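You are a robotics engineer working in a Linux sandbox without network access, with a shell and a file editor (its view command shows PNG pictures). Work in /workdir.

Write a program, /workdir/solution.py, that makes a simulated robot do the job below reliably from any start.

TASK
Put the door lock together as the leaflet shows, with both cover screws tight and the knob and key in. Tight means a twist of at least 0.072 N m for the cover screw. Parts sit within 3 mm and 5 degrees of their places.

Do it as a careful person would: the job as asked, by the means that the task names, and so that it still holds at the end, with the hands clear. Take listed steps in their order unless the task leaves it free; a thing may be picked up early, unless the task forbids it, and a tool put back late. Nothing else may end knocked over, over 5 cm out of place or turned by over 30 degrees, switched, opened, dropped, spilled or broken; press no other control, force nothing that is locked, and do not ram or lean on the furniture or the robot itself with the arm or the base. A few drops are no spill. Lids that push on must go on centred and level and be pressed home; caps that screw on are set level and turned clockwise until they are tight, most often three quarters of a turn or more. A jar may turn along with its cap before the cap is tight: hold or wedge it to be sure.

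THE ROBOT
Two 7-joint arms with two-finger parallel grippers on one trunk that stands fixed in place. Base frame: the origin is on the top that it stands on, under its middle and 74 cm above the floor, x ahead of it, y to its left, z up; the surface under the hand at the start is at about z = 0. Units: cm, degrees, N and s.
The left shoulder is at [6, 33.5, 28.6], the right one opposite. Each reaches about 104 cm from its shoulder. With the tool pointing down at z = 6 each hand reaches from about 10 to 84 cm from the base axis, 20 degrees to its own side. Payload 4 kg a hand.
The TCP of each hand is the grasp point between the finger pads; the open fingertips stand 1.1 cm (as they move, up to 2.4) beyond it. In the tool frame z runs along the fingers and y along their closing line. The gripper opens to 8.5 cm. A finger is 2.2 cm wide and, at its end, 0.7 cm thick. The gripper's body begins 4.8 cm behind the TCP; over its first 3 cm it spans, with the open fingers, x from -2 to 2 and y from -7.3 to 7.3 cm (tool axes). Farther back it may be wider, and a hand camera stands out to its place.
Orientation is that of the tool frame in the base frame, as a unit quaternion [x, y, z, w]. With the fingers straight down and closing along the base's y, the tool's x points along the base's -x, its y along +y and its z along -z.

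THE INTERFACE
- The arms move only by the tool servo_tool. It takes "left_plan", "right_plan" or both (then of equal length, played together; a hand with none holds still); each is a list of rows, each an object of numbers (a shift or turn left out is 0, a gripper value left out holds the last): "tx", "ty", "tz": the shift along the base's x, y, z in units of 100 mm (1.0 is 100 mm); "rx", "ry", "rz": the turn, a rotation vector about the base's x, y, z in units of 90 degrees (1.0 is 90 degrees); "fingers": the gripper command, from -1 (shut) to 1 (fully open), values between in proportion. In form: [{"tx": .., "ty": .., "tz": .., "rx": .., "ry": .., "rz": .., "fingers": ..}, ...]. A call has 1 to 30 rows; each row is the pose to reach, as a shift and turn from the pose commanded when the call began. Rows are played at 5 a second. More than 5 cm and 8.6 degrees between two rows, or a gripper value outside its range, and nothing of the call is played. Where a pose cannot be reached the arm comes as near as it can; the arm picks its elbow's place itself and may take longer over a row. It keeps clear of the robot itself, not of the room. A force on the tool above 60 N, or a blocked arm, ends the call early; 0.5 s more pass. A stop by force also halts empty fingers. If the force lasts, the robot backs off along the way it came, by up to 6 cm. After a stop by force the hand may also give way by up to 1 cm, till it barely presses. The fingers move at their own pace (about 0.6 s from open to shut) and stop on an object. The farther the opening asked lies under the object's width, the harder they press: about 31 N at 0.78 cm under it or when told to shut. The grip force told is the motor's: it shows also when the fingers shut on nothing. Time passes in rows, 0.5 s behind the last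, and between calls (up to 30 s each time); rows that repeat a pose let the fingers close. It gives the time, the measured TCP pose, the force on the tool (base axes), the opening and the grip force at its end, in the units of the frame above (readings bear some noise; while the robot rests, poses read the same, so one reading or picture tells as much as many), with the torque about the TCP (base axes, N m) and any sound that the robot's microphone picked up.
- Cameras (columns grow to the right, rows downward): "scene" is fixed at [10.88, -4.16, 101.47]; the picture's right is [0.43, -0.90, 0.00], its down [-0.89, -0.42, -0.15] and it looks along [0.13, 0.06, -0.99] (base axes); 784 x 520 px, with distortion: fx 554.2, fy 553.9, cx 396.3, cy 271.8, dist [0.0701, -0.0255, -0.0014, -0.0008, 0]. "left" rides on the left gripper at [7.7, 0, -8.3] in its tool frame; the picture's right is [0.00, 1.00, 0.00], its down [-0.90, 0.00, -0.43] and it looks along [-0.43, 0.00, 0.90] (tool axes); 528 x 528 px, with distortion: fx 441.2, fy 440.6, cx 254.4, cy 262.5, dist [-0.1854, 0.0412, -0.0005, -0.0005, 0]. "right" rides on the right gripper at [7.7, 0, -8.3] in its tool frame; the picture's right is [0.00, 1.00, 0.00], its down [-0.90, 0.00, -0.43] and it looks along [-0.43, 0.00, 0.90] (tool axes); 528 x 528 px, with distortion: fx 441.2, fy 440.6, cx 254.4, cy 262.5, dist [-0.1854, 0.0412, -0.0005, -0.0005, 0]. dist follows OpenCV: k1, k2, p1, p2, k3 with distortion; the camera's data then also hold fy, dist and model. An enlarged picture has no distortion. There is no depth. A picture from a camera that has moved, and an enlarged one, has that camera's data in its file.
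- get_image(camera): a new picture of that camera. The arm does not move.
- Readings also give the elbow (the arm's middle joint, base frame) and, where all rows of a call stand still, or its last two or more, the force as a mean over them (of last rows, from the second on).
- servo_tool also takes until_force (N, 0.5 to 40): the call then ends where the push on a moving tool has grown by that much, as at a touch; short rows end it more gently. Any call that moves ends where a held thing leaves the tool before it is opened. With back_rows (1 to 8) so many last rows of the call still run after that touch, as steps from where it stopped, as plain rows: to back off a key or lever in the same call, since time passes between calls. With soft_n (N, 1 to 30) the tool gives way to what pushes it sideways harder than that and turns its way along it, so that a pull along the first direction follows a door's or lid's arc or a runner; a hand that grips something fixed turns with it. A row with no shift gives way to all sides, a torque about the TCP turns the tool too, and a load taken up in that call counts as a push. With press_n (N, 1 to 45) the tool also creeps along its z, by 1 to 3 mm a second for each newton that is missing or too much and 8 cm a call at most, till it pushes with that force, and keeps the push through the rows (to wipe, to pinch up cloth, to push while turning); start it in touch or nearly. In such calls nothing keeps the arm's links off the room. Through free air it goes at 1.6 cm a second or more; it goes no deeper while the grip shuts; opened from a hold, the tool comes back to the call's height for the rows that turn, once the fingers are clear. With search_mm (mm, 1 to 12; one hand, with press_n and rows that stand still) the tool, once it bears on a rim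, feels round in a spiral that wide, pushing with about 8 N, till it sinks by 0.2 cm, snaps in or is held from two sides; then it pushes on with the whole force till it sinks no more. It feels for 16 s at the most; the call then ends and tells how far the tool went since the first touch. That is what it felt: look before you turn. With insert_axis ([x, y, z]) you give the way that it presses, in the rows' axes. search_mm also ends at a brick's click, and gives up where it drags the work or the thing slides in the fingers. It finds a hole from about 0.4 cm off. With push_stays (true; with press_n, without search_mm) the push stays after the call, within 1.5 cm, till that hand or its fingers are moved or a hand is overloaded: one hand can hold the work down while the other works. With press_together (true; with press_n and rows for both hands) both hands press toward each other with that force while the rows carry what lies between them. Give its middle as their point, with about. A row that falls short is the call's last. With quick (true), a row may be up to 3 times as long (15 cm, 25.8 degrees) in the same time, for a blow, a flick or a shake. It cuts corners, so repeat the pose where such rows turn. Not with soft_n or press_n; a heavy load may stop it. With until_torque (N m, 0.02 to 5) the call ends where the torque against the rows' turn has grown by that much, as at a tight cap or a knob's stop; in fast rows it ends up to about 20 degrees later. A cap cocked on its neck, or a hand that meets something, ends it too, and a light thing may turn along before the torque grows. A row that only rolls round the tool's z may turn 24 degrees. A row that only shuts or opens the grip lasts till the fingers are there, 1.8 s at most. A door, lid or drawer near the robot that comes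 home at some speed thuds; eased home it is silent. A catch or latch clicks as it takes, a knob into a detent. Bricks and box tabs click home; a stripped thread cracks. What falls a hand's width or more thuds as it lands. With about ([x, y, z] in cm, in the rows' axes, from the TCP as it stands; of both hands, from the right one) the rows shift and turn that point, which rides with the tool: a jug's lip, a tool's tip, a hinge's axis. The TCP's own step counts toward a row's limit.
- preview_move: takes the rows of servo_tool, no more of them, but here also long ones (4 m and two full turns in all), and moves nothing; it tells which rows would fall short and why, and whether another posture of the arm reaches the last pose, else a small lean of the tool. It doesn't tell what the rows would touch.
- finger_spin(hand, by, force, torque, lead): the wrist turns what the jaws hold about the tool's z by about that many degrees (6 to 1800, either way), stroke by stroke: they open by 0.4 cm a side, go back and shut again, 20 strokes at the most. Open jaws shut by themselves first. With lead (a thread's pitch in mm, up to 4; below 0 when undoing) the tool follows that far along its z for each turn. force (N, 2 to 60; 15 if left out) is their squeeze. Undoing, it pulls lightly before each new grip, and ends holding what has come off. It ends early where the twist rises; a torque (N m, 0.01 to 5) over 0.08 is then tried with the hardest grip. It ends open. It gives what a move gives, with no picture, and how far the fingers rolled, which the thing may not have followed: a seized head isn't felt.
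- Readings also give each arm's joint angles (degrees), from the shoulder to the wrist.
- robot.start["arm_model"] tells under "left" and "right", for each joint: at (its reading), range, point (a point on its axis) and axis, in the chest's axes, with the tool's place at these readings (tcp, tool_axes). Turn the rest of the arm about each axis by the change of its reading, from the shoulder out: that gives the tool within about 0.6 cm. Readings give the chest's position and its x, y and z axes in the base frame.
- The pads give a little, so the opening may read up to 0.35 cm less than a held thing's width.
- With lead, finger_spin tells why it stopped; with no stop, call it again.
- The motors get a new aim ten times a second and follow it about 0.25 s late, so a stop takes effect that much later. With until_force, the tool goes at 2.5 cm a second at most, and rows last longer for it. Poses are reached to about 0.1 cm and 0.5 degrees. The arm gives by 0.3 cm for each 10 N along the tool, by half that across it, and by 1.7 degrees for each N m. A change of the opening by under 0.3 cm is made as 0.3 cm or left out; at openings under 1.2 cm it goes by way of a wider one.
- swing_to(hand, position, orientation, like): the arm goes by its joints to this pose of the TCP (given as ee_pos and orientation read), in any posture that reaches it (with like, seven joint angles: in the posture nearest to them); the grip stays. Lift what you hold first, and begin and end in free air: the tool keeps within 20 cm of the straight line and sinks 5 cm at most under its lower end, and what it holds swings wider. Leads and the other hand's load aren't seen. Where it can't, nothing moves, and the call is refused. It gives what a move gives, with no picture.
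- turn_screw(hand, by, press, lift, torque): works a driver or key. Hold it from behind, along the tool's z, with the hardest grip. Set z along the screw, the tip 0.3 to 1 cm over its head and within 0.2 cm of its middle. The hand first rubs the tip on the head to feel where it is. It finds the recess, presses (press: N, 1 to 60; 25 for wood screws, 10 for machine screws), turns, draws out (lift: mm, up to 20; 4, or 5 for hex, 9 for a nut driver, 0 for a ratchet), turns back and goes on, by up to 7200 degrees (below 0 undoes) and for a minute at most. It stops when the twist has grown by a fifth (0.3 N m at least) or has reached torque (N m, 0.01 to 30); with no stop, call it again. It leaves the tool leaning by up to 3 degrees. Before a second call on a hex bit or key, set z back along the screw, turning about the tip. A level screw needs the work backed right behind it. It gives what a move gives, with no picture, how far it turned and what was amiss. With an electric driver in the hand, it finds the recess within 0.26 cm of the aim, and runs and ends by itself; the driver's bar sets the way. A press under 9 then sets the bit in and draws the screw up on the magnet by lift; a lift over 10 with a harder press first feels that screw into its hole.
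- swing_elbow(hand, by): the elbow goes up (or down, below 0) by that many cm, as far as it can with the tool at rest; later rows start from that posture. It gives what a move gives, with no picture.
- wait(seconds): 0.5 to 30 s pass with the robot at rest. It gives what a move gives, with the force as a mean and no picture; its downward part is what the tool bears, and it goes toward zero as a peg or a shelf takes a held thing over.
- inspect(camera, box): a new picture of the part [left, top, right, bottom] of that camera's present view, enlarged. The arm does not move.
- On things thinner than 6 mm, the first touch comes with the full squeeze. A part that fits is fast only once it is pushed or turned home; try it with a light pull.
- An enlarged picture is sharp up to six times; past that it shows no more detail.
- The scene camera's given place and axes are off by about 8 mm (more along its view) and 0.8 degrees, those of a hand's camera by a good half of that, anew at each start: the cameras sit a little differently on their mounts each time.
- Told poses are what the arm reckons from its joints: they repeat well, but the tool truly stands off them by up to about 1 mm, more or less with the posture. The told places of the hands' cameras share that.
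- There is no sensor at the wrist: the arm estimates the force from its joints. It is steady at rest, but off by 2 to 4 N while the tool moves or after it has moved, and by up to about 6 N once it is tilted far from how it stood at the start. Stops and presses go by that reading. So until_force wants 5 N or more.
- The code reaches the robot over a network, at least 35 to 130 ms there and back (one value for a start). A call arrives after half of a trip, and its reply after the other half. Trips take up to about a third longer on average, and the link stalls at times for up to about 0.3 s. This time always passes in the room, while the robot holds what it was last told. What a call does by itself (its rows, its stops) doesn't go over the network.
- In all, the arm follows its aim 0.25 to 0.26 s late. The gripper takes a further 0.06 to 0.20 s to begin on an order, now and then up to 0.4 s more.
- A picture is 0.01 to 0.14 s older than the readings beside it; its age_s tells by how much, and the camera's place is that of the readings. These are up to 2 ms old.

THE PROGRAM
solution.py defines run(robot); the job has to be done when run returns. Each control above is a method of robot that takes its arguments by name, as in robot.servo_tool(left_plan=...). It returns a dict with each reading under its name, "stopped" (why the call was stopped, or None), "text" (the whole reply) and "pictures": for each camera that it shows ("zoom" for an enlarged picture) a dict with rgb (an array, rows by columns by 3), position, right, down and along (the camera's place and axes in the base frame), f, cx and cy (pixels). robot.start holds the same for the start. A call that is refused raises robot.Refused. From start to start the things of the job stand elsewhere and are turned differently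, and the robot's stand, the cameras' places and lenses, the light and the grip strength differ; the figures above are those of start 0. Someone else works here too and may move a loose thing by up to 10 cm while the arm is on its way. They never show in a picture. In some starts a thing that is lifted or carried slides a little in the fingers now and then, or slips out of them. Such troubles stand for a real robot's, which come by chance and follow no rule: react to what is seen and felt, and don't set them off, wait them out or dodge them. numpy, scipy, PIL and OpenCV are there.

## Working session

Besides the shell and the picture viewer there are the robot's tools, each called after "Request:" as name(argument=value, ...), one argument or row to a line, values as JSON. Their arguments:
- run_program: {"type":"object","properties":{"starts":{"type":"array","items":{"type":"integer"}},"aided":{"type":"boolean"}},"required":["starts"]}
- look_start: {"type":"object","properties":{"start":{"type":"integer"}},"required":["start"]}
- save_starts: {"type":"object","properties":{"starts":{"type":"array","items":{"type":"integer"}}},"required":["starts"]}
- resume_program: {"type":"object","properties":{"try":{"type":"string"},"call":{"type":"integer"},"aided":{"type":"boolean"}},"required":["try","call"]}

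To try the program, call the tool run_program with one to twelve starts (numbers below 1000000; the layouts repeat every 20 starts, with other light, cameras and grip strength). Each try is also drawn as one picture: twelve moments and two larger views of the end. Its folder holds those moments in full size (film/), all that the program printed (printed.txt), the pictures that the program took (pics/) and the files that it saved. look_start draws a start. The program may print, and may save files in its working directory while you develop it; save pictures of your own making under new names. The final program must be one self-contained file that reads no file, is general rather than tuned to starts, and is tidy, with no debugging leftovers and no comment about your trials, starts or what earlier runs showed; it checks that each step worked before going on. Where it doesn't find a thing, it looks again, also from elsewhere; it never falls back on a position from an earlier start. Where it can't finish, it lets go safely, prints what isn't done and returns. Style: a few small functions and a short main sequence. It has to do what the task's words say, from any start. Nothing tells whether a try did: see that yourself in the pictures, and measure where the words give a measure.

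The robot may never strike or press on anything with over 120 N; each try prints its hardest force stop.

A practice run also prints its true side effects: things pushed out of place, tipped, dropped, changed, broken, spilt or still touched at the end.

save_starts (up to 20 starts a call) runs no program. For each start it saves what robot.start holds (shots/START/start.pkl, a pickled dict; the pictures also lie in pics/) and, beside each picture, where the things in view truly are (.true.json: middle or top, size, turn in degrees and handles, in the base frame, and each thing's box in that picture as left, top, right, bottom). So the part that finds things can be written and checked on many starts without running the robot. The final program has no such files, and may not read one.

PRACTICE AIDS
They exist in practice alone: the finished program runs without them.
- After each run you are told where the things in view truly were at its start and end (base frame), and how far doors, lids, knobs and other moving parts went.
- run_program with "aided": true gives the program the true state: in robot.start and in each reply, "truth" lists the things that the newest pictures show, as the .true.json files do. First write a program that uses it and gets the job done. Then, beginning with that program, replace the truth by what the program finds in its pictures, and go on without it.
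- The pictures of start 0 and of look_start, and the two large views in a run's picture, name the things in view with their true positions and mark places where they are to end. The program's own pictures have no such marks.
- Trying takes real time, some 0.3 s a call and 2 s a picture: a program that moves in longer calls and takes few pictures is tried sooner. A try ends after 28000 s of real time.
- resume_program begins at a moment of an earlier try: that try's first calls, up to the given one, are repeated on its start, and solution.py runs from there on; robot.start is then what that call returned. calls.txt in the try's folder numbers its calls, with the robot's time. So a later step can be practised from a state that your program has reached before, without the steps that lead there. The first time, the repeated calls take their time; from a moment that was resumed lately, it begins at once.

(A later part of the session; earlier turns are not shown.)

```bash
cd /workdir; cat dev/e_parts.py dev/f_bench.py dev/g_finding.py
```

```text
# ---------------------------------------------------------------- the things on the table

class Thing:
    """Something on the table. Its pose, where known, is kept relative to its holder: the case or a hand."""

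    def __init__(self, name, shape):
        self.name, self.shape = name, shape
        self.holder, self.frame = None, None

    @property
    def pose(self):
        return self.frame if self.holder is None or self.frame is None else self.holder.pose @ self.frame

    @pose.setter
    def pose(self, frame):
        self.frame = frame if self.holder is None or frame is None else inv(self.holder.pose) @ frame

    def hand_to(self, holder):
        frame, self.holder = self.pose, holder
        self.pose = frame

    @property
    def middle(self):
        return carry(self.pose, self.shape.middle)

    @property
    def skin(self):
        return carry(self.pose, self.shape.skin)


class Part(Thing):
    """A thing to be handled. The pads go to the pinch point, where it is width wide, with their tips depth below it,
    at one of the yaws and leans. It looks the same after a turn by period. seat is its place in the lock and home its
    holder (both in the case's frame); rests are the ways it may lie on the board. It is let go drop above its seat,
    and comes there through the offsets in way_in."""

    def __init__(self, name, shape, seat, pinch, width, depth, yaws=range(0, 360, 20), period=360, home=None,
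                 leans=(0, 10, -10, 20, -20, 30, -30), rests=(np.eye(4),), drop=0.03, way_in=((0, 0, 0),)):
        super().__init__(name, shape)
        self.seat, self.home, self.rests, self.period, self.way_in = seat, home, rests, period, way_in
        self.pinch, self.width, self.depth, self.yaws, self.leans = pinch, width, depth, np.array(yaws), leans
        self.drop = drop
        self.tiny, self.flat = shape.radius < 1.3, np.ptp(shape.skin[:, 2]) < shape.radius
        self.under, self.hides_lock = -0.02 if self.tiny else 1, self.flat and shape.radius > 8

    def goals(self):
        """The poses (case frame) in which it may be let go over its seat."""
        return [self.seat @ pose((0, 0, self.drop), turn) for turn in range(0, 360, self.period)]

    def turns(self, frame, cell, span=360):
        """Level turns, close enough together for a search in cells of this size."""
        span = min(span, self.period if tilt_of(frame) < 40 else 360)
        radius = norm(((self.shape.skin - self.shape.middle) @ frame[:3, :3].T)[:, :2]).max()
        return np.linspace(-span / 2, span / 2, 1 + 2 * int(np.ceil(np.radians(span) * radius / (4 * cell))))

    def rested(self, frame, level):
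        """The nearest pose in which the part lies on the board (at this level) or the table, or in its places."""
        middle, poses = carry(frame, self.shape.middle), []
        places = [self.rests[0], raised(self.rests[0], -BOARD_TOP), self.seat]
        for place in places if self.home is None else places + [self.home]:
            turned = pose(yaw=yaw_and_lean(frame @ inv(place) @ DOWN)[0]) @ place
            poses.append(shift(*(middle - carry(turned, self.shape.middle))[:2], level) @ turned)
        return min(poses, key=lambda other: norm(carry(other - frame, self.shape.skin)).max())

    def grip_yaws(self, frame):
        if tilt_of(frame) > 40:
            return heading(frame[:, 2]) + np.array([0, 180])
        return heading(frame[:, 0]) + self.yaws

    def grip(self, frame, yaw, lean):
        """The tool's pose on the part lying at frame, at the possible yaw nearest to the given one."""
        yaw = min(self.grip_yaws(frame), key=lambda other: abs(wrap(other - yaw)))
        if tilt_of(frame) > 40:
            base = pose(carry(frame, self.pinch), yaw)
        else:
            base = frame @ pose(self.pinch, yaw - heading(frame[:, 0]))
        sin, cos = np.sin(np.radians(abs(lean))), np.cos(np.radians(lean))
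        from_corner = min(1.1, self.depth / (sin + cos if self.tiny and lean else max(2.5 * sin, 0.01)))
        from_tip = (self.depth - from_corner * sin) / cos
        return base @ pose(pitch=lean) @ DOWN @ shift(np.sign(lean) * (1.1 - from_corner), 0,
                                                      from_tip - fingertip(self.width))


def lock_parts():
    """The parts in the leaflet's order, and the driver."""
    across = np.array([90, 270])
    over_an_edge = [np.eye(4), pose((0, 0, -1), roll=12), pose((0, 0, 1.2), roll=-15)]
    parts = [Part("dead bolt", bolt_shape(), shift(*PIVOT, FLOOR), (0, 8.95, 1.24), 2.58, 0.44, across,
                  rests=over_an_edge)]
    parts += [Part(f"lever {n}", lever_shape(), shift(*PIVOT, FLOOR + 0.1 + 0.3 * n), (0, 2.3, 0.15), 2.2, 0.3, across,
                   home=shift(x, 31.05, 0.8), drop=0.22) for n, x in enumerate((4.4, -1.8, -8), 1)]
    parts += [Part("follower", follower_shape(), shift(*HUB, 0.05), (0, 0, 1.7), 1.8, 0.5),
              Part("latch", latch_shape(), shift(HUB[0], -1.92, FLOOR), (0, 3.67, 0.55), 0.6, 0.35, across,
                   way_in=[(0.15, -0.8, 1.5), (0.05, -0.1, 1.5), (0, 0, 1.4), (0, 0, 0)]),
              Part("cover", cover_shape(), shift(z=RIM), (*HUB, 0.85), 2.58, 0.45, heading(HUB) + across,
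                   home=shift(-6, -19.5, 1.2))]
    parts += [Part(f"screw {n}", screw_shape(), shift(*hole, 1.2), (0, 0, 1.96), 0.9, 0.43, period=20,
                   rests=[pose((0, 0, 0.21), pitch=82.7)], drop=0.8) for n, hole in enumerate(SCREW_HOLES, 1)]
    parts += [Part("knob", knob_shape(), shift(*HUB, 0.45), (0, 0, 6), 4.8, 1.4, period=90,
                   home=shift(13.5, -4.5, 0.3)),
              Part("key", key_shape(), shift(*KEYHOLE, 0.05), (0, 0, 6.05), 0.42, 1.0, (0, 180), home=shift(13.7, 4, 0.2)),
              Part("driver", driver_shape(), DRIVER_HOME, (0, 0, 20.2), 4.2, 1.7, [180], home=DRIVER_HOME, leans=[0])]
    return {part.name: part for part in parts}


# ---------------------------------------------------------------- the workbench

HIGH = 32.0
FAR_ENOUGH = 2.0


class Unfinished(Exception):
    """A step of the job could not be done."""


class Bench:
    """The two hands and what is known of the things on the table."""

    def __init__(self, robot):
        self.hands = [Hand(robot, "left"), Hand(robot, "right")]
        self.parts = lock_parts()
        self.case, self.board = Thing("case", case_shape()), Thing("board", board_shape())
        stand = Thing("stand", stand_shape())
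        stand.pose = np.eye(4)
        self.things = [self.case, self.board, stand, *self.parts.values()]
        self.landmark = self.case

    def lay_out(self, case_pose):
        """Notes where the case lies, and with it the board and the holders on it."""
        self.case.pose = case_pose
        self.board.holder, self.board.frame = self.case, np.eye(4)
        for part in self.parts.values():
            part.holder, part.frame = self.case, part.home

    def known(self):
        return [thing for thing in self.things if thing.frame is not None]

    def clearance(self, shape, frame, ignore=()):
        """How near a shape at this pose comes to the things."""
        gap, middle = FAR_ENOUGH, carry(frame, shape.middle)
        for thing in self.known():
            if thing not in ignore and norm(thing.middle - middle) < thing.shape.radius + shape.radius + gap:
                between = inv(thing.pose) @ frame
                gap = min(thing.shape.distance(carry(between, shape.skin), gap),
                          shape.distance(carry(inv(between), thing.shape.skin), gap))
        return gap

    def route(self, hand, end):
        """The poses up, across and down to the end, no higher than what stands in the way asks for."""
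        start, load = hand.pose, hand.load
        movers = [(gripper_shape(round(hand.opening, 1)), np.eye(4))] + ([(load.shape, load.frame)] if load else [])
        for height in np.arange(min(start[2, 3], end[2, 3]), 50, 1.0):
            up, over = (raised(tool, max(0, height - tool[2, 3])) for tool in (start, end))
            across = [up] + hand.way(up, over)
            if all(self.clearance(shape, tool @ frame, [load]) > 1.2 for tool in across for shape, frame in movers):
                break
        return hand.way(start, up) + across + [over] + hand.way(over, end)

    def travel(self, hand, target, opening=None):
        """Takes a hand to the target: by its joints and high up if it is empty and the way is long."""
        if not hand.load and np.abs(hand.read("joint angles") - hand.posture(target)).max() > 40:
            if hand.pose[2, 3] < HIGH - 1:
                hand.move(raised(hand.pose, HIGH - hand.pose[2, 3]))
            hand.swing(raised(target, max(0, HIGH - target[2, 3])))
        return hand.play(self.route(hand, target), opening)

    def park(self, hand):
        """Takes a hand to its own side of the table."""
        rest = pose((42, 45 * hand.sign, HIGH), 135 * hand.sign) @ DOWN
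        if not hand.is_at(rest):
            self.travel(hand, rest)

    def work_with(self, hand):
        """Parks the other hand. Each arm reckons the places on the table a little differently."""
        self.park(self.hands[hand is self.hands[0]])
        if hand.case_pose is not None:
            self.case.pose = hand.case_pose

    def screens(self, hand):
        """What may stand in the way of the hand's camera."""
        fingers = gripper_shape(round(hand.opening, 1), with_wrist=False)
        return [(thing.shape, thing.pose, -0.08) for thing in self.known()] + [(fingers, hand.pose, 0.03)]

    def look(self, hand, points=None, margin=0.5):
        """A view from the hand, enlarged around the points if there are any."""
        return View(hand.picture(points, margin), hand.mount, self.screens(hand))


# ---------------------------------------------------------------- finding things

LOOKOUTS = [(33, 8), (33, 33), (33, -8), (44, -20), (33, -33), (44, 20), (24, 20), (24, -20), (44, 44), (44, -44)]
CALIBRATION_VIEWS = [(-100, 30, 24), (-80, -15, 22), (0, 5, 26), (80, -15, 22), (100, 30, 21)]
LEVEL = (0.3, 0.3, 0.3, 1, 1, 2)
LOOSE = (0.3, 0.3, 0.5, 5, 5, 4)
AT_REST = (0.3, 0.3, 0.08, 0.1, 0.1, 4)
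LYING = (0.3, 0.3, 0.005, 0.1, 0.1, 4)
DRIFT = (0.2, 0.2, 0.1, 0.05, 0.05, 0.4)
SEEN, CLEARLY_SEEN = 0.62, 0.72


def go_above(bench, x, y):
    """Takes the nearer hand's camera high above this place and returns the hand."""
    hand = bench.hands[int(y < 0)]
    bench.work_with(hand)
    bench.travel(hand, hand.aiming_at(np.array([x, y, 0]), HIGH + 11, 90 * hand.sign, 25.5))
    return hand


def find_case(bench):
    shape = bench.case.shape
    for x, y in LOOKOUTS:
        view = bench.look(go_above(bench, x, y))
        for _, guess in search(shape, view, pose((x, y, BOARD_TOP)), 22, range(0, 360, 3), 0.25, 2):
            found, share = locate(shape, view, [raised(guess, z) for z in (-0.8, 0, 0.8)], 1, [-1.5, 0, 1.5], LEVEL)
            if share > 0.6:
                return bench.lay_out(pose(found[:3, 3], heading(found[:, 0])))
    raise Unfinished("the lock case was not found")


def calibrate(bench, hand):
    """Finds how the camera sits on the hand, and where the case lies, from several views of the case."""
    bench.work_with(hand)
    case, corners, sights = bench.case, level(rectangle(-5, 5, -7, 7), 1.5), []
    for turn, pitch, distance in CALIBRATION_VIEWS:
        yaw = heading(case.middle - hand.shoulder) + 180 + hand.sign * turn
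        hand.play(bench.route(hand, hand.aiming_at(case.middle, distance, yaw, pitch)))
        view = View(hand.picture(), hand.mount)
        found, share = locate(case.shape, view, [raised(case.pose, z) for z in np.linspace(-1.6, 1.6, 9)], 2.5,
                              [-1, 0, 1], LEVEL)
        if share > 0.6:
            sights.append((view.told, carry(inv(view.camera) @ found, corners)))
    if len(sights) < 4:
        raise Unfinished("the case was not seen well enough")

    def misfit(values):
        lying = carry(case.pose @ pose(values[6:9], values[9]), corners)
        return np.ravel([carry(told @ motion(values[:6]), seen) - lying for told, seen in sights])

    values = least_squares(misfit, np.zeros(10)).x
    hand.mount = motion(values[:6])
    case.pose = hand.case_pose = case.pose @ pose(values[6:9], values[9])


def register(bench, hand):
    """Measures anew where the lock lies for this hand in its present posture."""
    if norm((hand.pose - bench.case.pose)[:2, 3]) > 13:
        return
    landmark, view = bench.landmark, bench.look(hand)
    found, share = best_fit([refine(landmark.shape, view, landmark.pose, DRIFT, 0.12),
                             locate(landmark.shape, view, [landmark.pose], 0.5, [0], DRIFT)])
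    if share > 0.55:
        bench.case.pose = hand.case_pose = found @ inv(landmark.pose) @ bench.case.pose


def recognise(bench, part, view, guess, slack, span):
    """The part's pose within slack and a span of turns from the guess, and how well the picture bears it out."""
    def at_rest(frame):
        return refine(part.shape, view, part.rested(frame, bench.case.pose[2, 3]), AT_REST)

    by_colour = part.tiny and tilt_of(guess) > 40
    (score, near), = search(part.shape, view, guess, slack, part.turns(guess, 0.08, span), 0.08, 1,
                            colour_scores if by_colour else edge_scores)
    if part.tiny:
        (_, near), = search(part.shape, view, near, 0.4, range(-6, 7, 3), 0.03)
        found, share = refine(part.shape, view, near, LYING if by_colour else LEVEL, 0.08)
        return found, max(share - 0.1, (share + score) / 2) if by_colour else share
    resting, leaning = at_rest(near), refine(part.shape, view, near, LOOSE)
    if part.flat and max(resting[1], leaning[1]) < CLEARLY_SEEN:
        leaning = rock(part.shape, view, leaning, LOOSE)
    if part.flat:
        resting = best_fit([resting, at_rest(leaning[0])])
    return resting if resting[1] > leaning[1] - (0.1 if part.flat else 0.25) else leaning


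def examine(bench, hand, part, guess, slack):
    """Takes a close look for the part within slack of the guess: its pose, or None, and how clearly it was seen."""
    view = bench.look(hand, carry(guess, part.shape.skin), slack)
    fit = recognise(bench, part, view, guess, slack, 16)
    if fit[1] < CLEARLY_SEEN or not part.flat:
        turned = recognise(bench, part, view, guess, slack + 0.5, 360)
        fit = turned if turned[1] > fit[1] + 0.05 else fit
    return fit if fit[1] > SEEN and has_room(bench, part, fit[0]) else (None, 0.0)


def has_room(bench, part, frame):
    """Whether the part could lie there: in its seat or holder, or else without being inside something."""
    if any(norm((bench.case.pose @ place - frame)[:3, 3]) < 0.7 for place in (part.seat, part.home)
           if place is not None):
        return True
    return (bench.clearance(part.shape, frame, [part, bench.board]) > -0.4
            and bench.clearance(part.shape, frame, [part]) > -0.6)


def candidates(bench, part, view, radius):
    """Likely poses of a part within radius of the place under the camera, the best first."""
    cell, found = min(0.2, 0.1 + 0.02 * part.shape.radius), []
    for rest in part.rests:
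        tiles = 3 if np.ptp(carry(rest, part.shape.skin)[:, 2]) > 1.2 * part.shape.radius else 1
        for tile in itertools.product((2 * np.arange(tiles) + 1 - tiles) * radius / tiles, repeat=2):
            offset = view.camera[:2, 3] + tile - carry(rest, part.shape.middle)[:2]
            found += search(part.shape, view, shift(*offset, bench.case.pose[2, 3]) @ rest, radius / tiles,
                            part.turns(rest, cell), cell, 12 // tiles ** 2 + 1, colour_scores if part.tiny else edge_scores)
    if part.home is not None and norm((bench.case.pose @ part.home - view.camera)[:2, 3]) < radius:
        found.append((1.0, bench.case.pose @ part.home))
    return [frame for score, frame in sorted(found, key=lambda fit: -fit[0]) if score > (0.55 if part.tiny else 0.15)
            and len(view.unscreened(carry(frame, [part.shape.middle]), part.shape))]


def survey(bench, parts, lookouts=LOOKOUTS):
    """Looks over the table from one place after another till these parts are found."""
    for x, y in lookouts:
        missing = [part for part in parts if part.frame is None]
        if not missing:
            return
        hand = go_above(bench, x, y)
        picture = hand.picture()
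        for part in missing:
            sighting = (None, 0.0)
            for guess in candidates(bench, part, View(picture, hand.mount, bench.screens(hand)), 24)[:4]:
                if sighting[1] < CLEARLY_SEEN:
                    sighting = best_fit([sighting, examine(bench, hand, part, guess, 0.8)])
            part.pose = sighting[0]
```

```bash
cd /workdir; cat dev/h_handling.py dev/i_moves.py dev/j_steps.py
```

```text
# ---------------------------------------------------------------- choosing a grip

RIGHTING_LEANS = (50, 56)
ROOM_TO_GRIP, ROOM_TO_LET_GO = 1.6, 0.45


def room_at(bench, part, tool, opening):
    """How freely the gripper comes down to this pose."""
    gripper = gripper_shape(round(opening, 1))
    return min(bench.clearance(gripper, raised(tool, height), [part]) for height in (0, 1, 2.5, 5))


def effort(hand, tool):
    """A cost that grows steeply as the arm's joints near their limits at this pose."""
    strain = max(hand.strain([tool, raised(tool, 8)]), 0.7)
    return strain + 10 * max(0, strain - 0.92) if strain < 1.04 else np.inf


def grips(bench, part, start, goals):
    """The grips on the part at start with which an arm reaches a goal: cost, grip, and the tool's poses there."""
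    leans = RIGHTING_LEANS if tilt_of(start) > tilt_of(goals[0]) + 40 else part.leans
    for hand, yaw, lean in itertools.product(bench.hands, part.grip_yaws(start), leans):
        taking = part.grip(start, yaw, lean)
        least = effort(hand, taking)

        def cost(setting):
            return (max(least, effort(hand, setting)) + norm((setting @ hand.eye - bench.case.pose)[:2, 3]) / 50
                    + abs(hand.posture(taking)[6] - hand.posture(setting)[6]) / 1500)

        if least < np.inf:
            settings = sorted((bench.case.pose @ goal @ inv(start) @ taking for goal in goals), key=cost)
            total = cost(settings[0]) + abs(lean - leans[0]) / 80 + norm(start[:3, 3] - hand.shoulder) / 300
            yield total, (hand, yaw, lean), taking, [tool for tool in settings if effort(hand, tool) < np.inf]


def plan(bench, part, start, goals):
    """The cost and the hand, yaw, lean and opening of the easiest grip that takes the part to a goal, or None."""
    options = sorted(grips(bench, part, start, goals), key=lambda grip: grip[0])
    for penalty, extra, margin in ((0, ROOM_TO_GRIP, 0.3), (0.5, ROOM_TO_GRIP, -0.05), (1, 0.7, -0.05)):
        for cost, grip, taking, settings in options:
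            if settings and room_at(bench, part, taking, part.width + extra) > min(margin, part.under) and any(
                    room_at(bench, part, tool, part.width + ROOM_TO_LET_GO) > min(margin, part.under)
                    for tool in settings):
                return cost + penalty, (*grip, part.width + extra)
    return None


def free_places(bench, part):
    """Poses in which the part could be laid on the open side of the board, the same way up as now."""
    lying = inv(pose(bench.case.pose[:3, 3])) @ part.rested(part.pose, bench.case.pose[2, 3])
    lying[:2, 3] = 0
    places = [bench.case.pose @ pose((x, y, 0.03), yaw) @ lying
              for x, y, yaw in itertools.product((-4, 4), (14, 22), range(0, 360, 45))]
    return [place for place in places if bench.clearance(part.shape, place, [part, bench.board]) > 1.5]


def next_move(bench, part):
    """The goals and the grip for the part's next move: to its seat, or else to a place that allows a better grip."""
    if direct := plan(bench, part, part.pose, part.goals()):
        return part.goals(), direct[1]
    detours = []
    for place in free_places(bench, part):
        goals = [inv(bench.case.pose) @ place]
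        if (second := plan(bench, part, place, part.goals())) and (first := plan(bench, part, part.pose, goals)):
            detours.append((first[0] + second[0], goals, first[1]))
    if not detours:
        raise Unfinished(f"no hand can take the {part.name} to its place")
    return min(detours, key=lambda detour: detour[0])[1:]


# ---------------------------------------------------------------- picking and placing

HELD = (0.15, 0.06, 0.04, 1, 2, 1.5)
SLIPPED = (0.3, 0.1, 0.3, 6, 8, 3)


def pick(bench, part, hand, yaw, lean, opening):
    """Takes hold of the part and tells whether that worked."""
    bench.work_with(hand)
    grip = part.grip(part.pose, yaw, lean)
    clear = part.skin[:, 2].max() - carry(grip, gripper_shape(round(opening, 1)).skin)[:, 2].min() + 0.8
    bench.travel(hand, raised(grip, clear + 5), opening)
    for slack in (2.0, 0.5):
        before = part.middle
        part.pose, _ = examine(bench, hand, part, part.pose, slack)
        if part.frame is None or norm(part.middle - before) > 1.2:
            return False
        grip = part.grip(part.pose, yaw, lean)
        hand.move(raised(grip, clear), step=1.5)
    for _ in range(2):
        hand.creep([raised(grip, -0.3 if part.tiny else 0)])
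        if hand.pose[2, 3] < grip[2, 3] + 0.2:
            break
    if hand.pose[2, 3] < grip[2, 3] + 0.2:
        hand.set_opening(0)
        if hand.holds(part) and hand.opening < part.width + 0.2:
            hand.load = part
            part.hand_to(hand)
            part.frame = shift(y=-carry(part.frame, part.pinch)[1]) @ part.frame
            return True
    let_go(bench, hand, opening, clear)
    return False


def let_go(bench, hand, opening, rise):
    if hand.load:
        hand.load.hand_to(bench.case)
        hand.load = None
    hand.set_opening(opening)
    hand.move(raised(hand.pose, rise), step=1.0)


def measure(bench, hand):
    """Measures the lock and the held part from the same place."""
    part = hand.load
    register(bench, hand)
    view = bench.look(hand, part.skin, 0.8)
    pivot = hand.pose @ shift(*carry(part.frame, part.pinch))
    freedom = np.array([1, 1, 1, 1, 1, 1 if part.period == 360 else 0.05])
    found, share = best_fit(refine(part.shape, view, part.pose, HELD * freedom, reach, pivot) for reach in (0.12, 0.3))
    if share < 0.7:
        slides = itertools.product((-0.3, 0, 0.3), (0,), (0, 0.4), (-12, 0, 12) if part.period == 360 else (0,), (-10, 0, 10), (0,))
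        slid = best_fit(refine(part.shape, view, pivot @ motion(slide) @ inv(pivot) @ found, SLIPPED * freedom, 0.3, pivot)
                        for slide in slides)
        found, share = best_fit([(found, share + 0.1), slid])
    if share > 0.4:
        part.pose = found


def tool_for(bench, hand, goal, *offset):
    """The tool's pose that has its load at this offset from a goal."""
    return bench.case.pose @ shift(*offset) @ goal @ inv(hand.load.frame)


def best_goal(bench, hand, goals):
    """The goal to which the hand brings its load most easily."""
    def cost(goal):
        tool = tool_for(bench, hand, goal)
        room = room_at(bench, hand.load, tool, hand.load.width + ROOM_TO_LET_GO)
        return effort(hand, tool) + norm(as_six(inv(hand.pose) @ tool)[3:]) / 600 - 3 * min(room, 0.3)

    return min(goals, key=cost)


def line_up(bench, hand, goal, x, y, height):
    """Brings the load by sight to this offset from the goal."""
    for _ in range(3):
        bench.travel(hand, tool_for(bench, hand, goal, x, y, height + 1.5))
        measure(bench, hand)
        if hand.is_at(tool_for(bench, hand, goal, x, y, height + 1.5)):
            break
    hand.move(tool_for(bench, hand, goal, x, y, height), step=0.5)
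    measure(bench, hand)
    hand.move(tool_for(bench, hand, goal, x, y, height), step=0.5)


def is_at(bench, part, goal):
    """Whether the part is at this pose (case frame)."""
    goal = bench.case.pose @ goal
    off, axes = part.middle - carry(goal, part.shape.middle), (goal - part.pose)[:3, 0 if part.period == 360 else 2:3]
    return norm(off[:2]) < 0.25 and abs(off[2]) < 0.3 and np.degrees(norm(axes.T).max()) < 3.5


def place(bench, hand, goals):
    """Brings the held part to one of the goals and lets go."""
    part = hand.load
    goal, (x, y, lowest) = best_goal(bench, hand, goals), part.way_in[0]
    entry = next((height for height in np.arange(lowest + 0.3, 9, 0.1)
                  if bench.clearance(part.shape, bench.case.pose @ shift(x, y, height) @ goal, [part]) > 0.2), 9)
    for _ in range(5):
        line_up(bench, hand, goal, x, y, entry)
        if not hand.creep([tool_for(bench, hand, goal, *offset) for offset in part.way_in]):
            hand.creep([tool_for(bench, hand, goal)])
        measure(bench, hand)
        if is_at(bench, part, goal):
            let_go(bench, hand, part.width + ROOM_TO_LET_GO, entry + 4)
            part.pose = part.rested(part.pose, bench.case.pose[2, 3])
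            return
        hand.move(raised(hand.pose, tool_for(bench, hand, goal, 0, 0, entry)[2, 3] - hand.pose[2, 3]), step=0.5)
    raise Unfinished(f"the {part.name} does not go in")


# ---------------------------------------------------------------- the steps of the job

SCREW_LENGTH, DRIVEN_TIP = 2.2, 2.9


def take(bench, part):
    """Finds the part and picks it up; returns the hand and the goals of the move."""
    for _ in range(5):
        survey(bench, [part])
        if part.frame is None:
            raise Unfinished(f"the {part.name} was not found")
        goals, (hand, yaw, lean, opening) = next_move(bench, part)
        if part.hides_lock:
            bench.work_with(hand)
            bench.travel(hand, raised(bench.case.pose @ goals[0] @ inv(part.pose) @ part.grip(part.pose, yaw, lean), 5))
            register(bench, hand)
        if pick(bench, part, hand, yaw, lean, opening):
            return hand, goals
    raise Unfinished(f"the {part.name} could not be picked up")


def find_fallen(bench, hand):
    """Looks for the part that has left the hand, first where it fell."""
    part = hand.load
    x, y, _ = part.middle
    let_go(bench, hand, part.width + ROOM_TO_GRIP, 2)
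    part.frame = None
    survey(bench, [part], [(x, y)])


def find_square(bench, hand):
    """Measures, over the bare board, how the square spindle of the held knob is turned."""
    knob, spindle = hand.load, spindle_shape()
    for x, y in ((0, 14), (-4, 20), (4, 12)):
        goal = best_goal(bench, hand, [pose((x, y, 4), yaw) for yaw in range(0, 360, 30)])
        bench.travel(hand, tool_for(bench, hand, goal))
        measure(bench, hand)
        view = View(hand.picture(carry(knob.pose, spindle.skin), 0.6), hand.mount)
        found, share = best_fit(locate(spindle, view, [knob.pose], 0.6, range(turn, turn + 15, 3), LYING)
                                for turn in range(0, 90, 15))
        if share > 0.55:
            knob.pose = knob.pose @ pose(yaw=heading((inv(knob.pose) @ found)[:, 0]))
            return


def fit(bench, part):
    """Brings a part to its seat, by way of a new grip if need be, and sees that it lies there."""
    for _ in range(6):
        hand, goals = take(bench, part)
        try:
            if part.name == "knob":
                find_square(bench, hand)
            place(bench, hand, goals)
        except Dropped:
            find_fallen(bench, hand)
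            continue
        register(bench, hand)
        part.pose, _ = examine(bench, hand, part, part.pose, 0.5)
        if part.frame is not None and is_at(bench, part, part.seat):
            return
    raise Unfinished(f"the {part.name} could not be fitted")


def tighten(bench, hand, screw):
    """Runs a screw down with the driver in the hand, till the clutch lets go with the head on the cover."""
    head = best_goal(bench, hand, [screw.seat @ pose((0, 0, SCREW_LENGTH), yaw) for yaw in range(0, 360, 20)])
    for _ in range(4):
        line_up(bench, hand, head, 0, 0, 0.6)
        tight = hand.run_driver()
        measure(bench, hand)
        down = (inv(bench.case.pose) @ hand.load.pose)[2, 3] < DRIVEN_TIP
        hand.move(raised(hand.pose, 2.5), step=1.0)
        if tight and down:
            return
    raise Unfinished(f"{screw.name} is not tight")


def drive_screws(bench):
    """Takes the driver, tightens both screws and puts it back where it stood."""
    driver = bench.parts["driver"]
    hand, _ = take(bench, driver)
    stood = driver.pose
    for name in ("screw 1", "screw 2"):
        tighten(bench, hand, bench.parts[name])
    place(bench, hand, [inv(bench.case.pose) @ raised(stood, driver.drop)])


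def look_around(bench):
    find_case(bench)
    for hand in bench.hands:
        calibrate(bench, hand)
    bench.parts["knob"].frame = None
    survey(bench, bench.parts.values())


def put_cover_on(bench):
    fit(bench, bench.parts["cover"])
    bench.landmark = bench.parts["cover"]


def job(bench):
    """The steps in the leaflet's order: what is to be done, and the function that does it."""
    def fitting(*names):
        return [(name, functools.partial(fit, bench, bench.parts[name])) for name in names]

    return [("finding the parts", functools.partial(look_around, bench)),
            *fitting("dead bolt", "lever 1", "lever 2", "lever 3", "follower", "latch"),
            ("cover", functools.partial(put_cover_on, bench)), *fitting("screw 1", "screw 2"),
            ("tightening", functools.partial(drive_screws, bench)), *fitting("knob", "key")]
```

```bash
cd /workdir; cat dev/debug.py dev/exp11.py dev/devlib.py dev/ed.py sm.py vf.py; cat resume.txt; ls runs
```

```text
import pickle, time, os, sys, traceback
np.set_printoptions(suppress=True, linewidth=200)
LOG = open('log.txt','a', buffering=1)
class Counter:
    n = 0; t = 0
    def __init__(s, r): s._r = r; s.start = r.start; s.Refused = r.Refused
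    def __getattr__(s, k):
        f = getattr(s._r, k)
        def g(**a):
            Counter.n += 1
            r = f(**a); Counter.t = r.get('t', Counter.t); Counter.last = r
            if r.get('stopped'): log('  STOP', k, str(r['stopped'])[:90])
            return r
        return g
def log(*a): print(f'[{Counter.n}]', *a, file=LOG)
def six(F): return ' '.join(f'{v:.2f}' for v in as_six(F)[:3]) + ' | ' + ' '.join(f'{v:.1f}' for v in as_six(F)[3:])
def dump(name, v, **more):
    pickle.dump(dict(mount=v.mount, pic=v.picture, **more), open(name+'.pkl','wb'))
def _wrap(owner, name, after):
    old = owner[name] if isinstance(owner, dict) else getattr(owner, name)
    def new(*a, **k):
        r = old(*a, **k); after(r, *a, **k); return r
    if isinstance(owner, dict): owner[name] = new
    else: setattr(owner, name, new)
def _moved(h, T, what):
    e = as_six(inv(T)@h.pose); d = int(np.abs(h.read('joint angles')-h.posture(h.pose)).max())
    if norm(e[:3]) > .25 or norm(e[3:]) > 1 or d > 45: log(what, h.side[0], np.round(T[:3,3],1), 'err %.2f %.1f'%(norm(e[:3]),norm(e[3:])), h.read('joint angles').round().astype(int), 'drift', d)
G = globals(); B = [None]; FITS = []
_wrap(Bench, 'travel', lambda r, b, h, T, *a, **k: _moved(h, T, 'travel'))
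def _refined(r, shape, view, frame, *a, **k): FITS.append((shape, [view], frame, r))
_wrap(G, 'refine', _refined)
def _keep(tag):
    if not os.path.isdir('fits'): os.mkdir('fits')
    names = {id(t.shape): t.name for t in B[0].things}; by = {}
    for shape, views, start, (F, s) in FITS:
        for v in views:
            d = by.setdefault(id(v), dict(mount=v.mount, pic=v.picture, fits=[], screens=[(names.get(id(a), 'fingers'), p, m) for a, p, m in v.screens], opening=[h.opening for h in B[0].hands], case=B[0].case.pose, w=min(B[0].hands, key=lambda h: norm(h.pose[:3, 3] - v.told[:3, 3])).opening))
            d['fits'].append((names.get(id(shape)), start, F, s))
    for i, d in enumerate(by.values()):
        pic = dict(d['pic']); pic['png'] = cv2.imencode('.png', pic.pop('rgb'))[1]; d['pic'] = pic
        pickle.dump(d, open(f'fits/{Counter.n:03d}_{tag}{i}.pkl', 'wb'))
    S = [s for *_, (F, s) in FITS]; FITS.clear()
    return ' '.join(f'{s:.2f}' for s in S) if len(S) < 3 else f'{S[0]:.2f} ({len(S)}: {max(S):.2f}) {S[-1]:.2f}'
def _examined(r, b, h, part, guess, slack):
    FITS[:] = [f for f in FITS if f[0] is part.shape]; sh = _keep('ex'); r, q = r
    log('examine', part.name, h.side[0], sh, six(inv(b.case.pose) @ (guess if r is None else r)), 'NO' if r is None else '%.2f' % q)
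_wrap(G, 'examine', _examined)
_old_measure = measure
def measure(b, h, *a, **k):
    FITS.clear(); c0, f0 = b.case.pose, h.load.frame; part = h.load
    r = _old_measure(b, h, *a, **k)
    log('measure', _keep('me'), 'hand', six(inv(f0) @ part.frame), ' off', six(inv(b.case.pose @ part.seat) @ part.pose), 'w %.2f' % h.opening)
    return r
_wrap(G, 'next_move', lambda r, b, part: log('PLAN', part.name, six(inv(b.case.pose) @ part.pose), '->', r[0][0][:2, 3].round(1), r[1][0].side, np.round(r[1][1:], 1)))
_wrap(G, 'pick', lambda r, b, part, *a: log('pick', r, 'w', [round(h.opening, 2) for h in b.hands]))
_old_open = Hand.set_opening
def _open(h, w):
    _old_open(h, w)
    if w == 0: log('shut', h.opening, h.read('grasp_force'))
Hand.set_opening = _open
_old_creep = Hand.creep
def _creep(h, T, *a, **k):
    s = h.pose; r = _old_creep(h, T, *a, **k); d = B[0].case.pose[:3, :3].T @ (h.pose - T[-1])[:3, 3]
    log('creep %.2f' % (s - T[-1])[2, 3], r, 'left', d.round(2), 'F', h.read('ft_force')); return r
Hand.creep = _creep
_old_feel = Hand.feel_in
def _feel(h, *a, **k):
    s = h.pose; r = _old_feel(h, *a, **k); log('feel went', (h.pose - s)[:3, 3].round(2), 'F', h.read('ft_force'), h.reading['text'][:260].replace('\n', ' ')); return r
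Hand.feel_in = _feel
_wrap(Hand, 'run_driver', lambda r, h: log('driver', r, h.reading['stopped'], h.reading.get('heard')))
_old_fallen = find_fallen
def find_fallen(b, h):
    log('DROPPED', h.load.name, six(inv(b.case.pose) @ h.load.pose), 'w', h.opening, h.reading.get('heard')); return _old_fallen(b, h)
_old_register = register
def register(b, h):
    FITS.clear(); c0 = b.case.pose; r = _old_register(b, h); log(' reg', _keep('rg'), six(inv(c0) @ b.case.pose)); return r
def save(b, tag):
    st = dict(n=Counter.n, start=START[0], mounts=[(h.mount, h.case_pose) for h in b.hands], landmark=b.landmark.name, loads=[h.load and h.load.name for h in b.hands],
              things={t.name: (t.frame, getattr(t.holder, 'name', getattr(t.holder, 'side', None))) for t in b.things}, reading={k: v for k, v in Counter.last.items() if k != 'pictures'})
    pickle.dump(st, open(f'state_{tag}.pkl', 'wb')); log('=====', tag, 't', Counter.t); FITS.clear()
START = [None]
def begin(robot):
    """A bench, from the saved state named in /workdir/resume.txt when this is a resumed try."""
    r = Counter(robot); name = open('/workdir/resume.txt').read().strip() if robot.start['t'] > 0 else None
    if not name:
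        START[0] = robot.start; B[0] = Bench(r); return B[0], None
    st = pickle.load(open(name, 'rb')); r.start = START[0] = st['start']; b = B[0] = Bench(r); Counter.n = st['n']; Counter.last = st['reading']
    by = {**{t.name: t for t in b.things}, **{h.side: h for h in b.hands}, None: None}
    for h, m, l in zip(b.hands, st['mounts'], st['loads']): (h.mount, h.case_pose), h.load, h.reading = m, by[l], {**st['reading'], **robot.start}
    for t in b.things: t.frame, t.holder = st['things'][t.name][0], by[st['things'][t.name][1]]
    b.landmark = by[st['landmark']]
    return b, name.split('state_')[1][:-4]

def run(robot):
    b, done = begin(robot)
    steps = [(n.replace(' ', ''), f) for n, f in job(b)]
    if done: steps = steps[[n for n, _ in steps].index(done) + 1:]
    try:
        for n, f in steps:
            f(); save(b, n)
        print('all done')
    except (Unfinished, Dropped) as e:
        print('unfinished', n, repr(e)); log('unfinished', n, repr(e)); return
    for h in b.hands: b.park(h)
import pickle, sys; sys.path.append("/workdir")
for f in ['a_geom','b_vision','c_shapes','dims']: exec(compile(open(f'/workdir/dev/{f}.py').read(),f,'exec'))
def load(f): return pickle.load(open(f,'rb'))
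def overlay(view, items, up=1):
    im=cv2.cvtColor(view.rgb,cv2.COLOR_RGB2BGR)
    if up!=1: im=cv2.resize(im,None,fx=up,fy=up,interpolation=cv2.INTER_CUBIC)
    for shape,frame in items:
        p,at,n,_=view.edges(shape,frame)
        off,w=view.nearest_edges(at,n,max(1.5,0.03*view.scale(frame[:3,3])))
        ok=(w>0.2)&(np.abs(off)<max(0.04*view.scale(frame[:3,3]),1.0))
        for a,o in zip(at,ok):
            cv2.circle(im,tuple(np.round(((a+.5)*up-.5)*16).astype(int)),14,(0,200,0) if o else (255,0,255),-1,cv2.LINE_AA,4)
    return im
class Fixed(Shape):
    counts=None; rec=None
    def __init__(s,sp,h=1.0): super().__init__(sp); s.k=0; s.fast=Fixed.counts is not None
    def count(s,l):
        if Fixed.counts is None: n=super().count(l); Fixed.rec.append(n); return n
        s.k+=1; return Fixed.counts[s.k-1]
    def solid(s,c):
        if not s.fast: super().solid(c)
def fit_dims(build, d, free, groups, mounts, fit_mount, reaches, doubt=(1,1,0.05,0.05,0.05,5), vd=0.03, dd=0.2):
    """groups: list of [views(list of (view,mountkey,stopkey)), frame]"""
    d=dict(d); d0=dict(d)
    stops=sorted({s for g in groups for _,_,s in g[0]}); mk=sorted(mounts)
    nd,ng=len(free),len(groups)
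    sig=np.r_[[dd]*nd, np.tile(doubt,ng), np.tile([.5,.5,.5,.5,.5,.5] if fit_mount else [1e-5]*6,len(mk)), np.tile([vd]*3+[vd*2]*3,len(stops))]
    x=np.zeros(len(sig))
    def place(x,gi,v,m,s):
        o=nd+6*ng; a=o+6*mk.index(m); b=o+6*len(mk)+6*stops.index(s)
        return inv(v.told@mounts[m]@motion(x[a:a+6])@motion(x[b:b+6]))@groups[gi][1]@motion(x[nd+6*gi:nd+6*gi+6])
    for reach in reaches:
        d={**d0,**{k:d0[k]+x[i] for i,k in enumerate(free)}}
        Fixed.counts=None; Fixed.rec=[]; sh=build(d,Fixed); Fixed.counts=Fixed.rec
        alt=[build({**d,k:d[k]+1e-3},Fixed) for k in free]
        A=np.diag(sig**-2.0); b=-x/sig**2; res=[]
        for gi,g in enumerate(groups):
            for v,m,s in g[0]:
                P=place(x,gi,v,m,s); v.mount=inv(v.told)@groups[gi][1]@motion(x[nd+6*gi:nd+6*gi+6])@inv(P)
                pts,at,nr,keep=v.edges(sh,v.camera@P)
                if not len(pts): continue
                sc=v.scale((v.camera@P)[:3,3]); span=max(reach*sc,1.5)
                off,w=v.nearest_edges(at,nr,span)
                J=np.zeros((len(x),len(pts))); eye=inv(P)[:3,3]
                for i,a in enumerate(alt): J[i]=((v.project(carry(P,a.all_edges(eye)[0][keep]))-at)*nr).sum(1)/1e-3
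                o=nd+6*ng
                for i in [*range(nd+6*gi,nd+6*gi+6),*range(o+6*mk.index(m),o+6*mk.index(m)+6),*range(o+6*len(mk)+6*stops.index(s),o+6*len(mk)+6*stops.index(s)+6)]:
                    y=x.copy(); y[i]+=1e-3; J[i]=((v.project(carry(place(y,gi,v,m,s),pts))-at)*nr).sum(1)/1e-3
                W=w/(1+(off/(0.35*span))**2)**2/max(.5*span,1)**2
                A+=(J*W)@J.T; b+=(J*W)@off; res.append(np.median(np.abs(off[w>.3])) if (w>.3).any() else 0)
        x+=np.linalg.solve(A,b)
    sd=np.sqrt(np.diag(np.linalg.inv(A)))
    d={**d0,**{k:d0[k]+x[i] for i,k in enumerate(free)}}
    print(' '.join(f'{k}={d[k]:.3f}({sd[i]*1000:.0f})' for i,k in enumerate(free)))
    o=nd+6*ng
    for gi,g in enumerate(groups): g[1]=g[1]@motion(x[nd+6*gi:nd+6*gi+6]); print('pose',np.round(as_six(g[1]),3))
    if fit_mount:
        for i,m in enumerate(mk): mounts[m]=mounts[m]@motion(x[o+6*i:o+6*i+6]); print(m,np.round(as_six(mounts[m]),3),np.round(sd[o+6*i:o+6*i+6],3))

    print('median res',np.round(res,2))
    return d
np.set_printoptions(suppress=True,linewidth=200)
import json, glob
def truths(k):
    out={}
    for f in glob.glob(f'/workdir/shots/{k%20}/pics/*.true.json'):
        j=json.load(open(f))
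        for t in (j if isinstance(j,list) else j['things']): out[(t['name'],tuple(t.get('centre',t.get('top',[0]))))]=t
    return list(out.values())
for f in sorted(glob.glob('/workdir/dev/[d-y]_*.py')): exec(compile(open(f).read(),f,'exec'))
class FakeRobot:
    class Refused(Exception): pass
    def __init__(s,k): s.start=load(f'/workdir/shots/{k%20}/start.pkl')
class Emu:
    """a lookout with zooms emulated from the stitched tiles"""
    def __init__(s,run,n):
        d=load(f'{run}/s{n}.pkl'); s.d=d; s.view=View(d['pic'],d['mount']); s.case=d['case']
        T=[View(load(f'{run}/s{n}_{i}{j}.pkl')['pic'],d['mount']) for i in range(3) for j in range(3)]
        s.f=1300; N=1800; s.big=np.zeros((N,N,3),np.uint8); s.N=N
        for t in T:
            k=t.focal/s.f; M=np.array([[k[0],0,t.centre[0]-k[0]*N/2],[0,k[1],t.centre[1]-k[1]*N/2]])
            w=cv2.warpAffine(t.rgb,M,(N,N),flags=cv2.INTER_CUBIC|cv2.WARP_INVERSE_MAP,borderMode=cv2.BORDER_REPLICATE)
            m=cv2.warpAffine(np.pad(np.ones(np.array(t.rgb.shape[:2])-24,np.uint8),12),M,(N,N),flags=cv2.INTER_NEAREST|cv2.WARP_INVERSE_MAP)>0
            m&=w.max(2)>0; s.big[m]=w[m]
    def zoom(s,points,margin,screens=()):
        c=carry(inv(s.view.camera),points); p=c[:,:2]/c[:,2:]*s.f+s.N/2
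        h=int(max((p.max(0)-p.min(0)).max()/2+margin*s.f/c[:,2].mean(),130)); m=np.clip((p.max(0)+p.min(0))/2,h,s.N-h).astype(int)
        pic=dict(s.d['pic'],rgb=s.big[m[1]-h:m[1]+h,m[0]-h:m[0]+h].copy(),f=s.f,fy=s.f,cx=s.N/2-m[0]+h,cy=s.N/2-m[1]+h,dist=None)
        return View(pic,s.d['mount'],screens)
def sub(f, a, b):
    f = '/workdir/dev/' + f; s = open(f).read(); assert s.count(a) == 1, (f, s.count(a), a); open(f, 'w').write(s.replace(a, b))
def cut(f, a, b, new):
    f = '/workdir/dev/' + f; s = open(f).read(); i = s.index(a); j = s.index(b, i + 1) if b else len(s); open(f, 'w').write(s[:i] + new + s[j:])
"""python3 sm.py runs/NNN_*: one line a run: per step the calls, picks (failed), creeps stopped, low shares, drops"""
import sys,re
for r in sys.argv[1:]:
    out=[]; n0=0; c=dict(p=0,f=0,s=0,l=0,D=0,N=0,F=0,T=0)
    for l in open(r+'/log.txt'):
        m=re.match(r'\[(\d+)\] +(.*)',l)
        if not m: continue
        n,t=int(m[1]),m[2]
        if t.startswith('pick True'): c['p']+=1
        if t.startswith('pick False'): c['f']+=1
        if t.startswith('creep') and 'False' in t: c['s']+=1
        if t.startswith('measure') and '(' in t and float(re.search(r': ([\d.]+)\)',t)[1])<.6: c['l']+=1
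        if t.startswith('DROPPED'): c['D']+=1
        if t.startswith('examine') and t.endswith('NO'): c['N']+=1
        if t.startswith('STOP') and 'was asked' not in t and 'twist' not in t and 'left the tool' not in t: c['F']+=1
        if t.startswith('travel') and float(t.split('err ')[1].split()[0])>.5: c['T']+=1
        if t.startswith(('=====','unfinished')):
            w=t.split(); f=''.join(f'{k}{v}' for k,v in c.items() if v and (k,v)!=('p',1))
            out.append(('' if t[0]=='=' else 'FAIL ')+w[1][:3]+(w[1][-1] if w[1][-1].isdigit() else '')+(':'+f if f else '')); c=dict.fromkeys(c,0)
    print(r.split('/')[-1],n,' '.join(out))
"""python3 vf.py cols width [-n] [-a] files...: best fits drawn on the saved views -> tmp/m.png"""
exec(open('/workdir/dev/devlib.py').read())
from mont import montage
SH={**{n:p.shape for n,p in lock_parts().items()},'case':case_shape(),'board':board_shape(),'stand':stand_shape()}
def loadfit(f,shading=None):
    d=load(f); pic=d['pic']; pic['rgb']=cv2.imdecode(pic['png'],1); side=0 if d.get('side','')=='left' else 1
    w=d.get('w') or min(d['opening'])
    scr=[(gripper_shape(round(w,1),False) if n=='fingers' else SH[n],p,m) for n,p,m in d['screens']]
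    tiny=any(n and 'screw' in n for n,*_ in d['fits'])
    return View(pic,d['mount'],scr),d
if __name__=='__main__':
    ims=[]; a=sys.argv[3:]
    for f in [x for x in a if x[0]!='-']:
        v,d=loadfit(f); best={}
        for n,st,F,s in d['fits']:
            if n and s>best.get(n,(0,-1))[1]: best[n]=(F,s)
        im=overlay(v,[] if '-n' in a else [(SH[n],F) for n,(F,s) in best.items()],2)
        cv2.putText(im,f.split('/')[-1][:-4]+' '+' '.join(f'{s:.2f}' for F,s in best.values()),(5,40),0,1.3,(0,255,255),3); ims.append(im)
    montage(ims,'tmp/m.png',int(sys.argv[1]),int(sys.argv[2]))
/workdir/runs/026_start6/state_knob.pkl
002_start4
003_start2
004_start2
005_start2
006_start8
007_start0
007_start1
007_start12
007_start15
007_start17
007_start9
008_start12
008_start9
009_start29
009_start32
010_start0
011_start0
012_start0
012_start6
013_start2
013_start6
014_start6
015_start6
016_start6
017_start6
018_start6
019_start6
020_start6
021_start6
022_start6
023_start6
024_start6
025_start6
026_start6
027_start6
028_start0
028_start1
028_start2
028_start3
```

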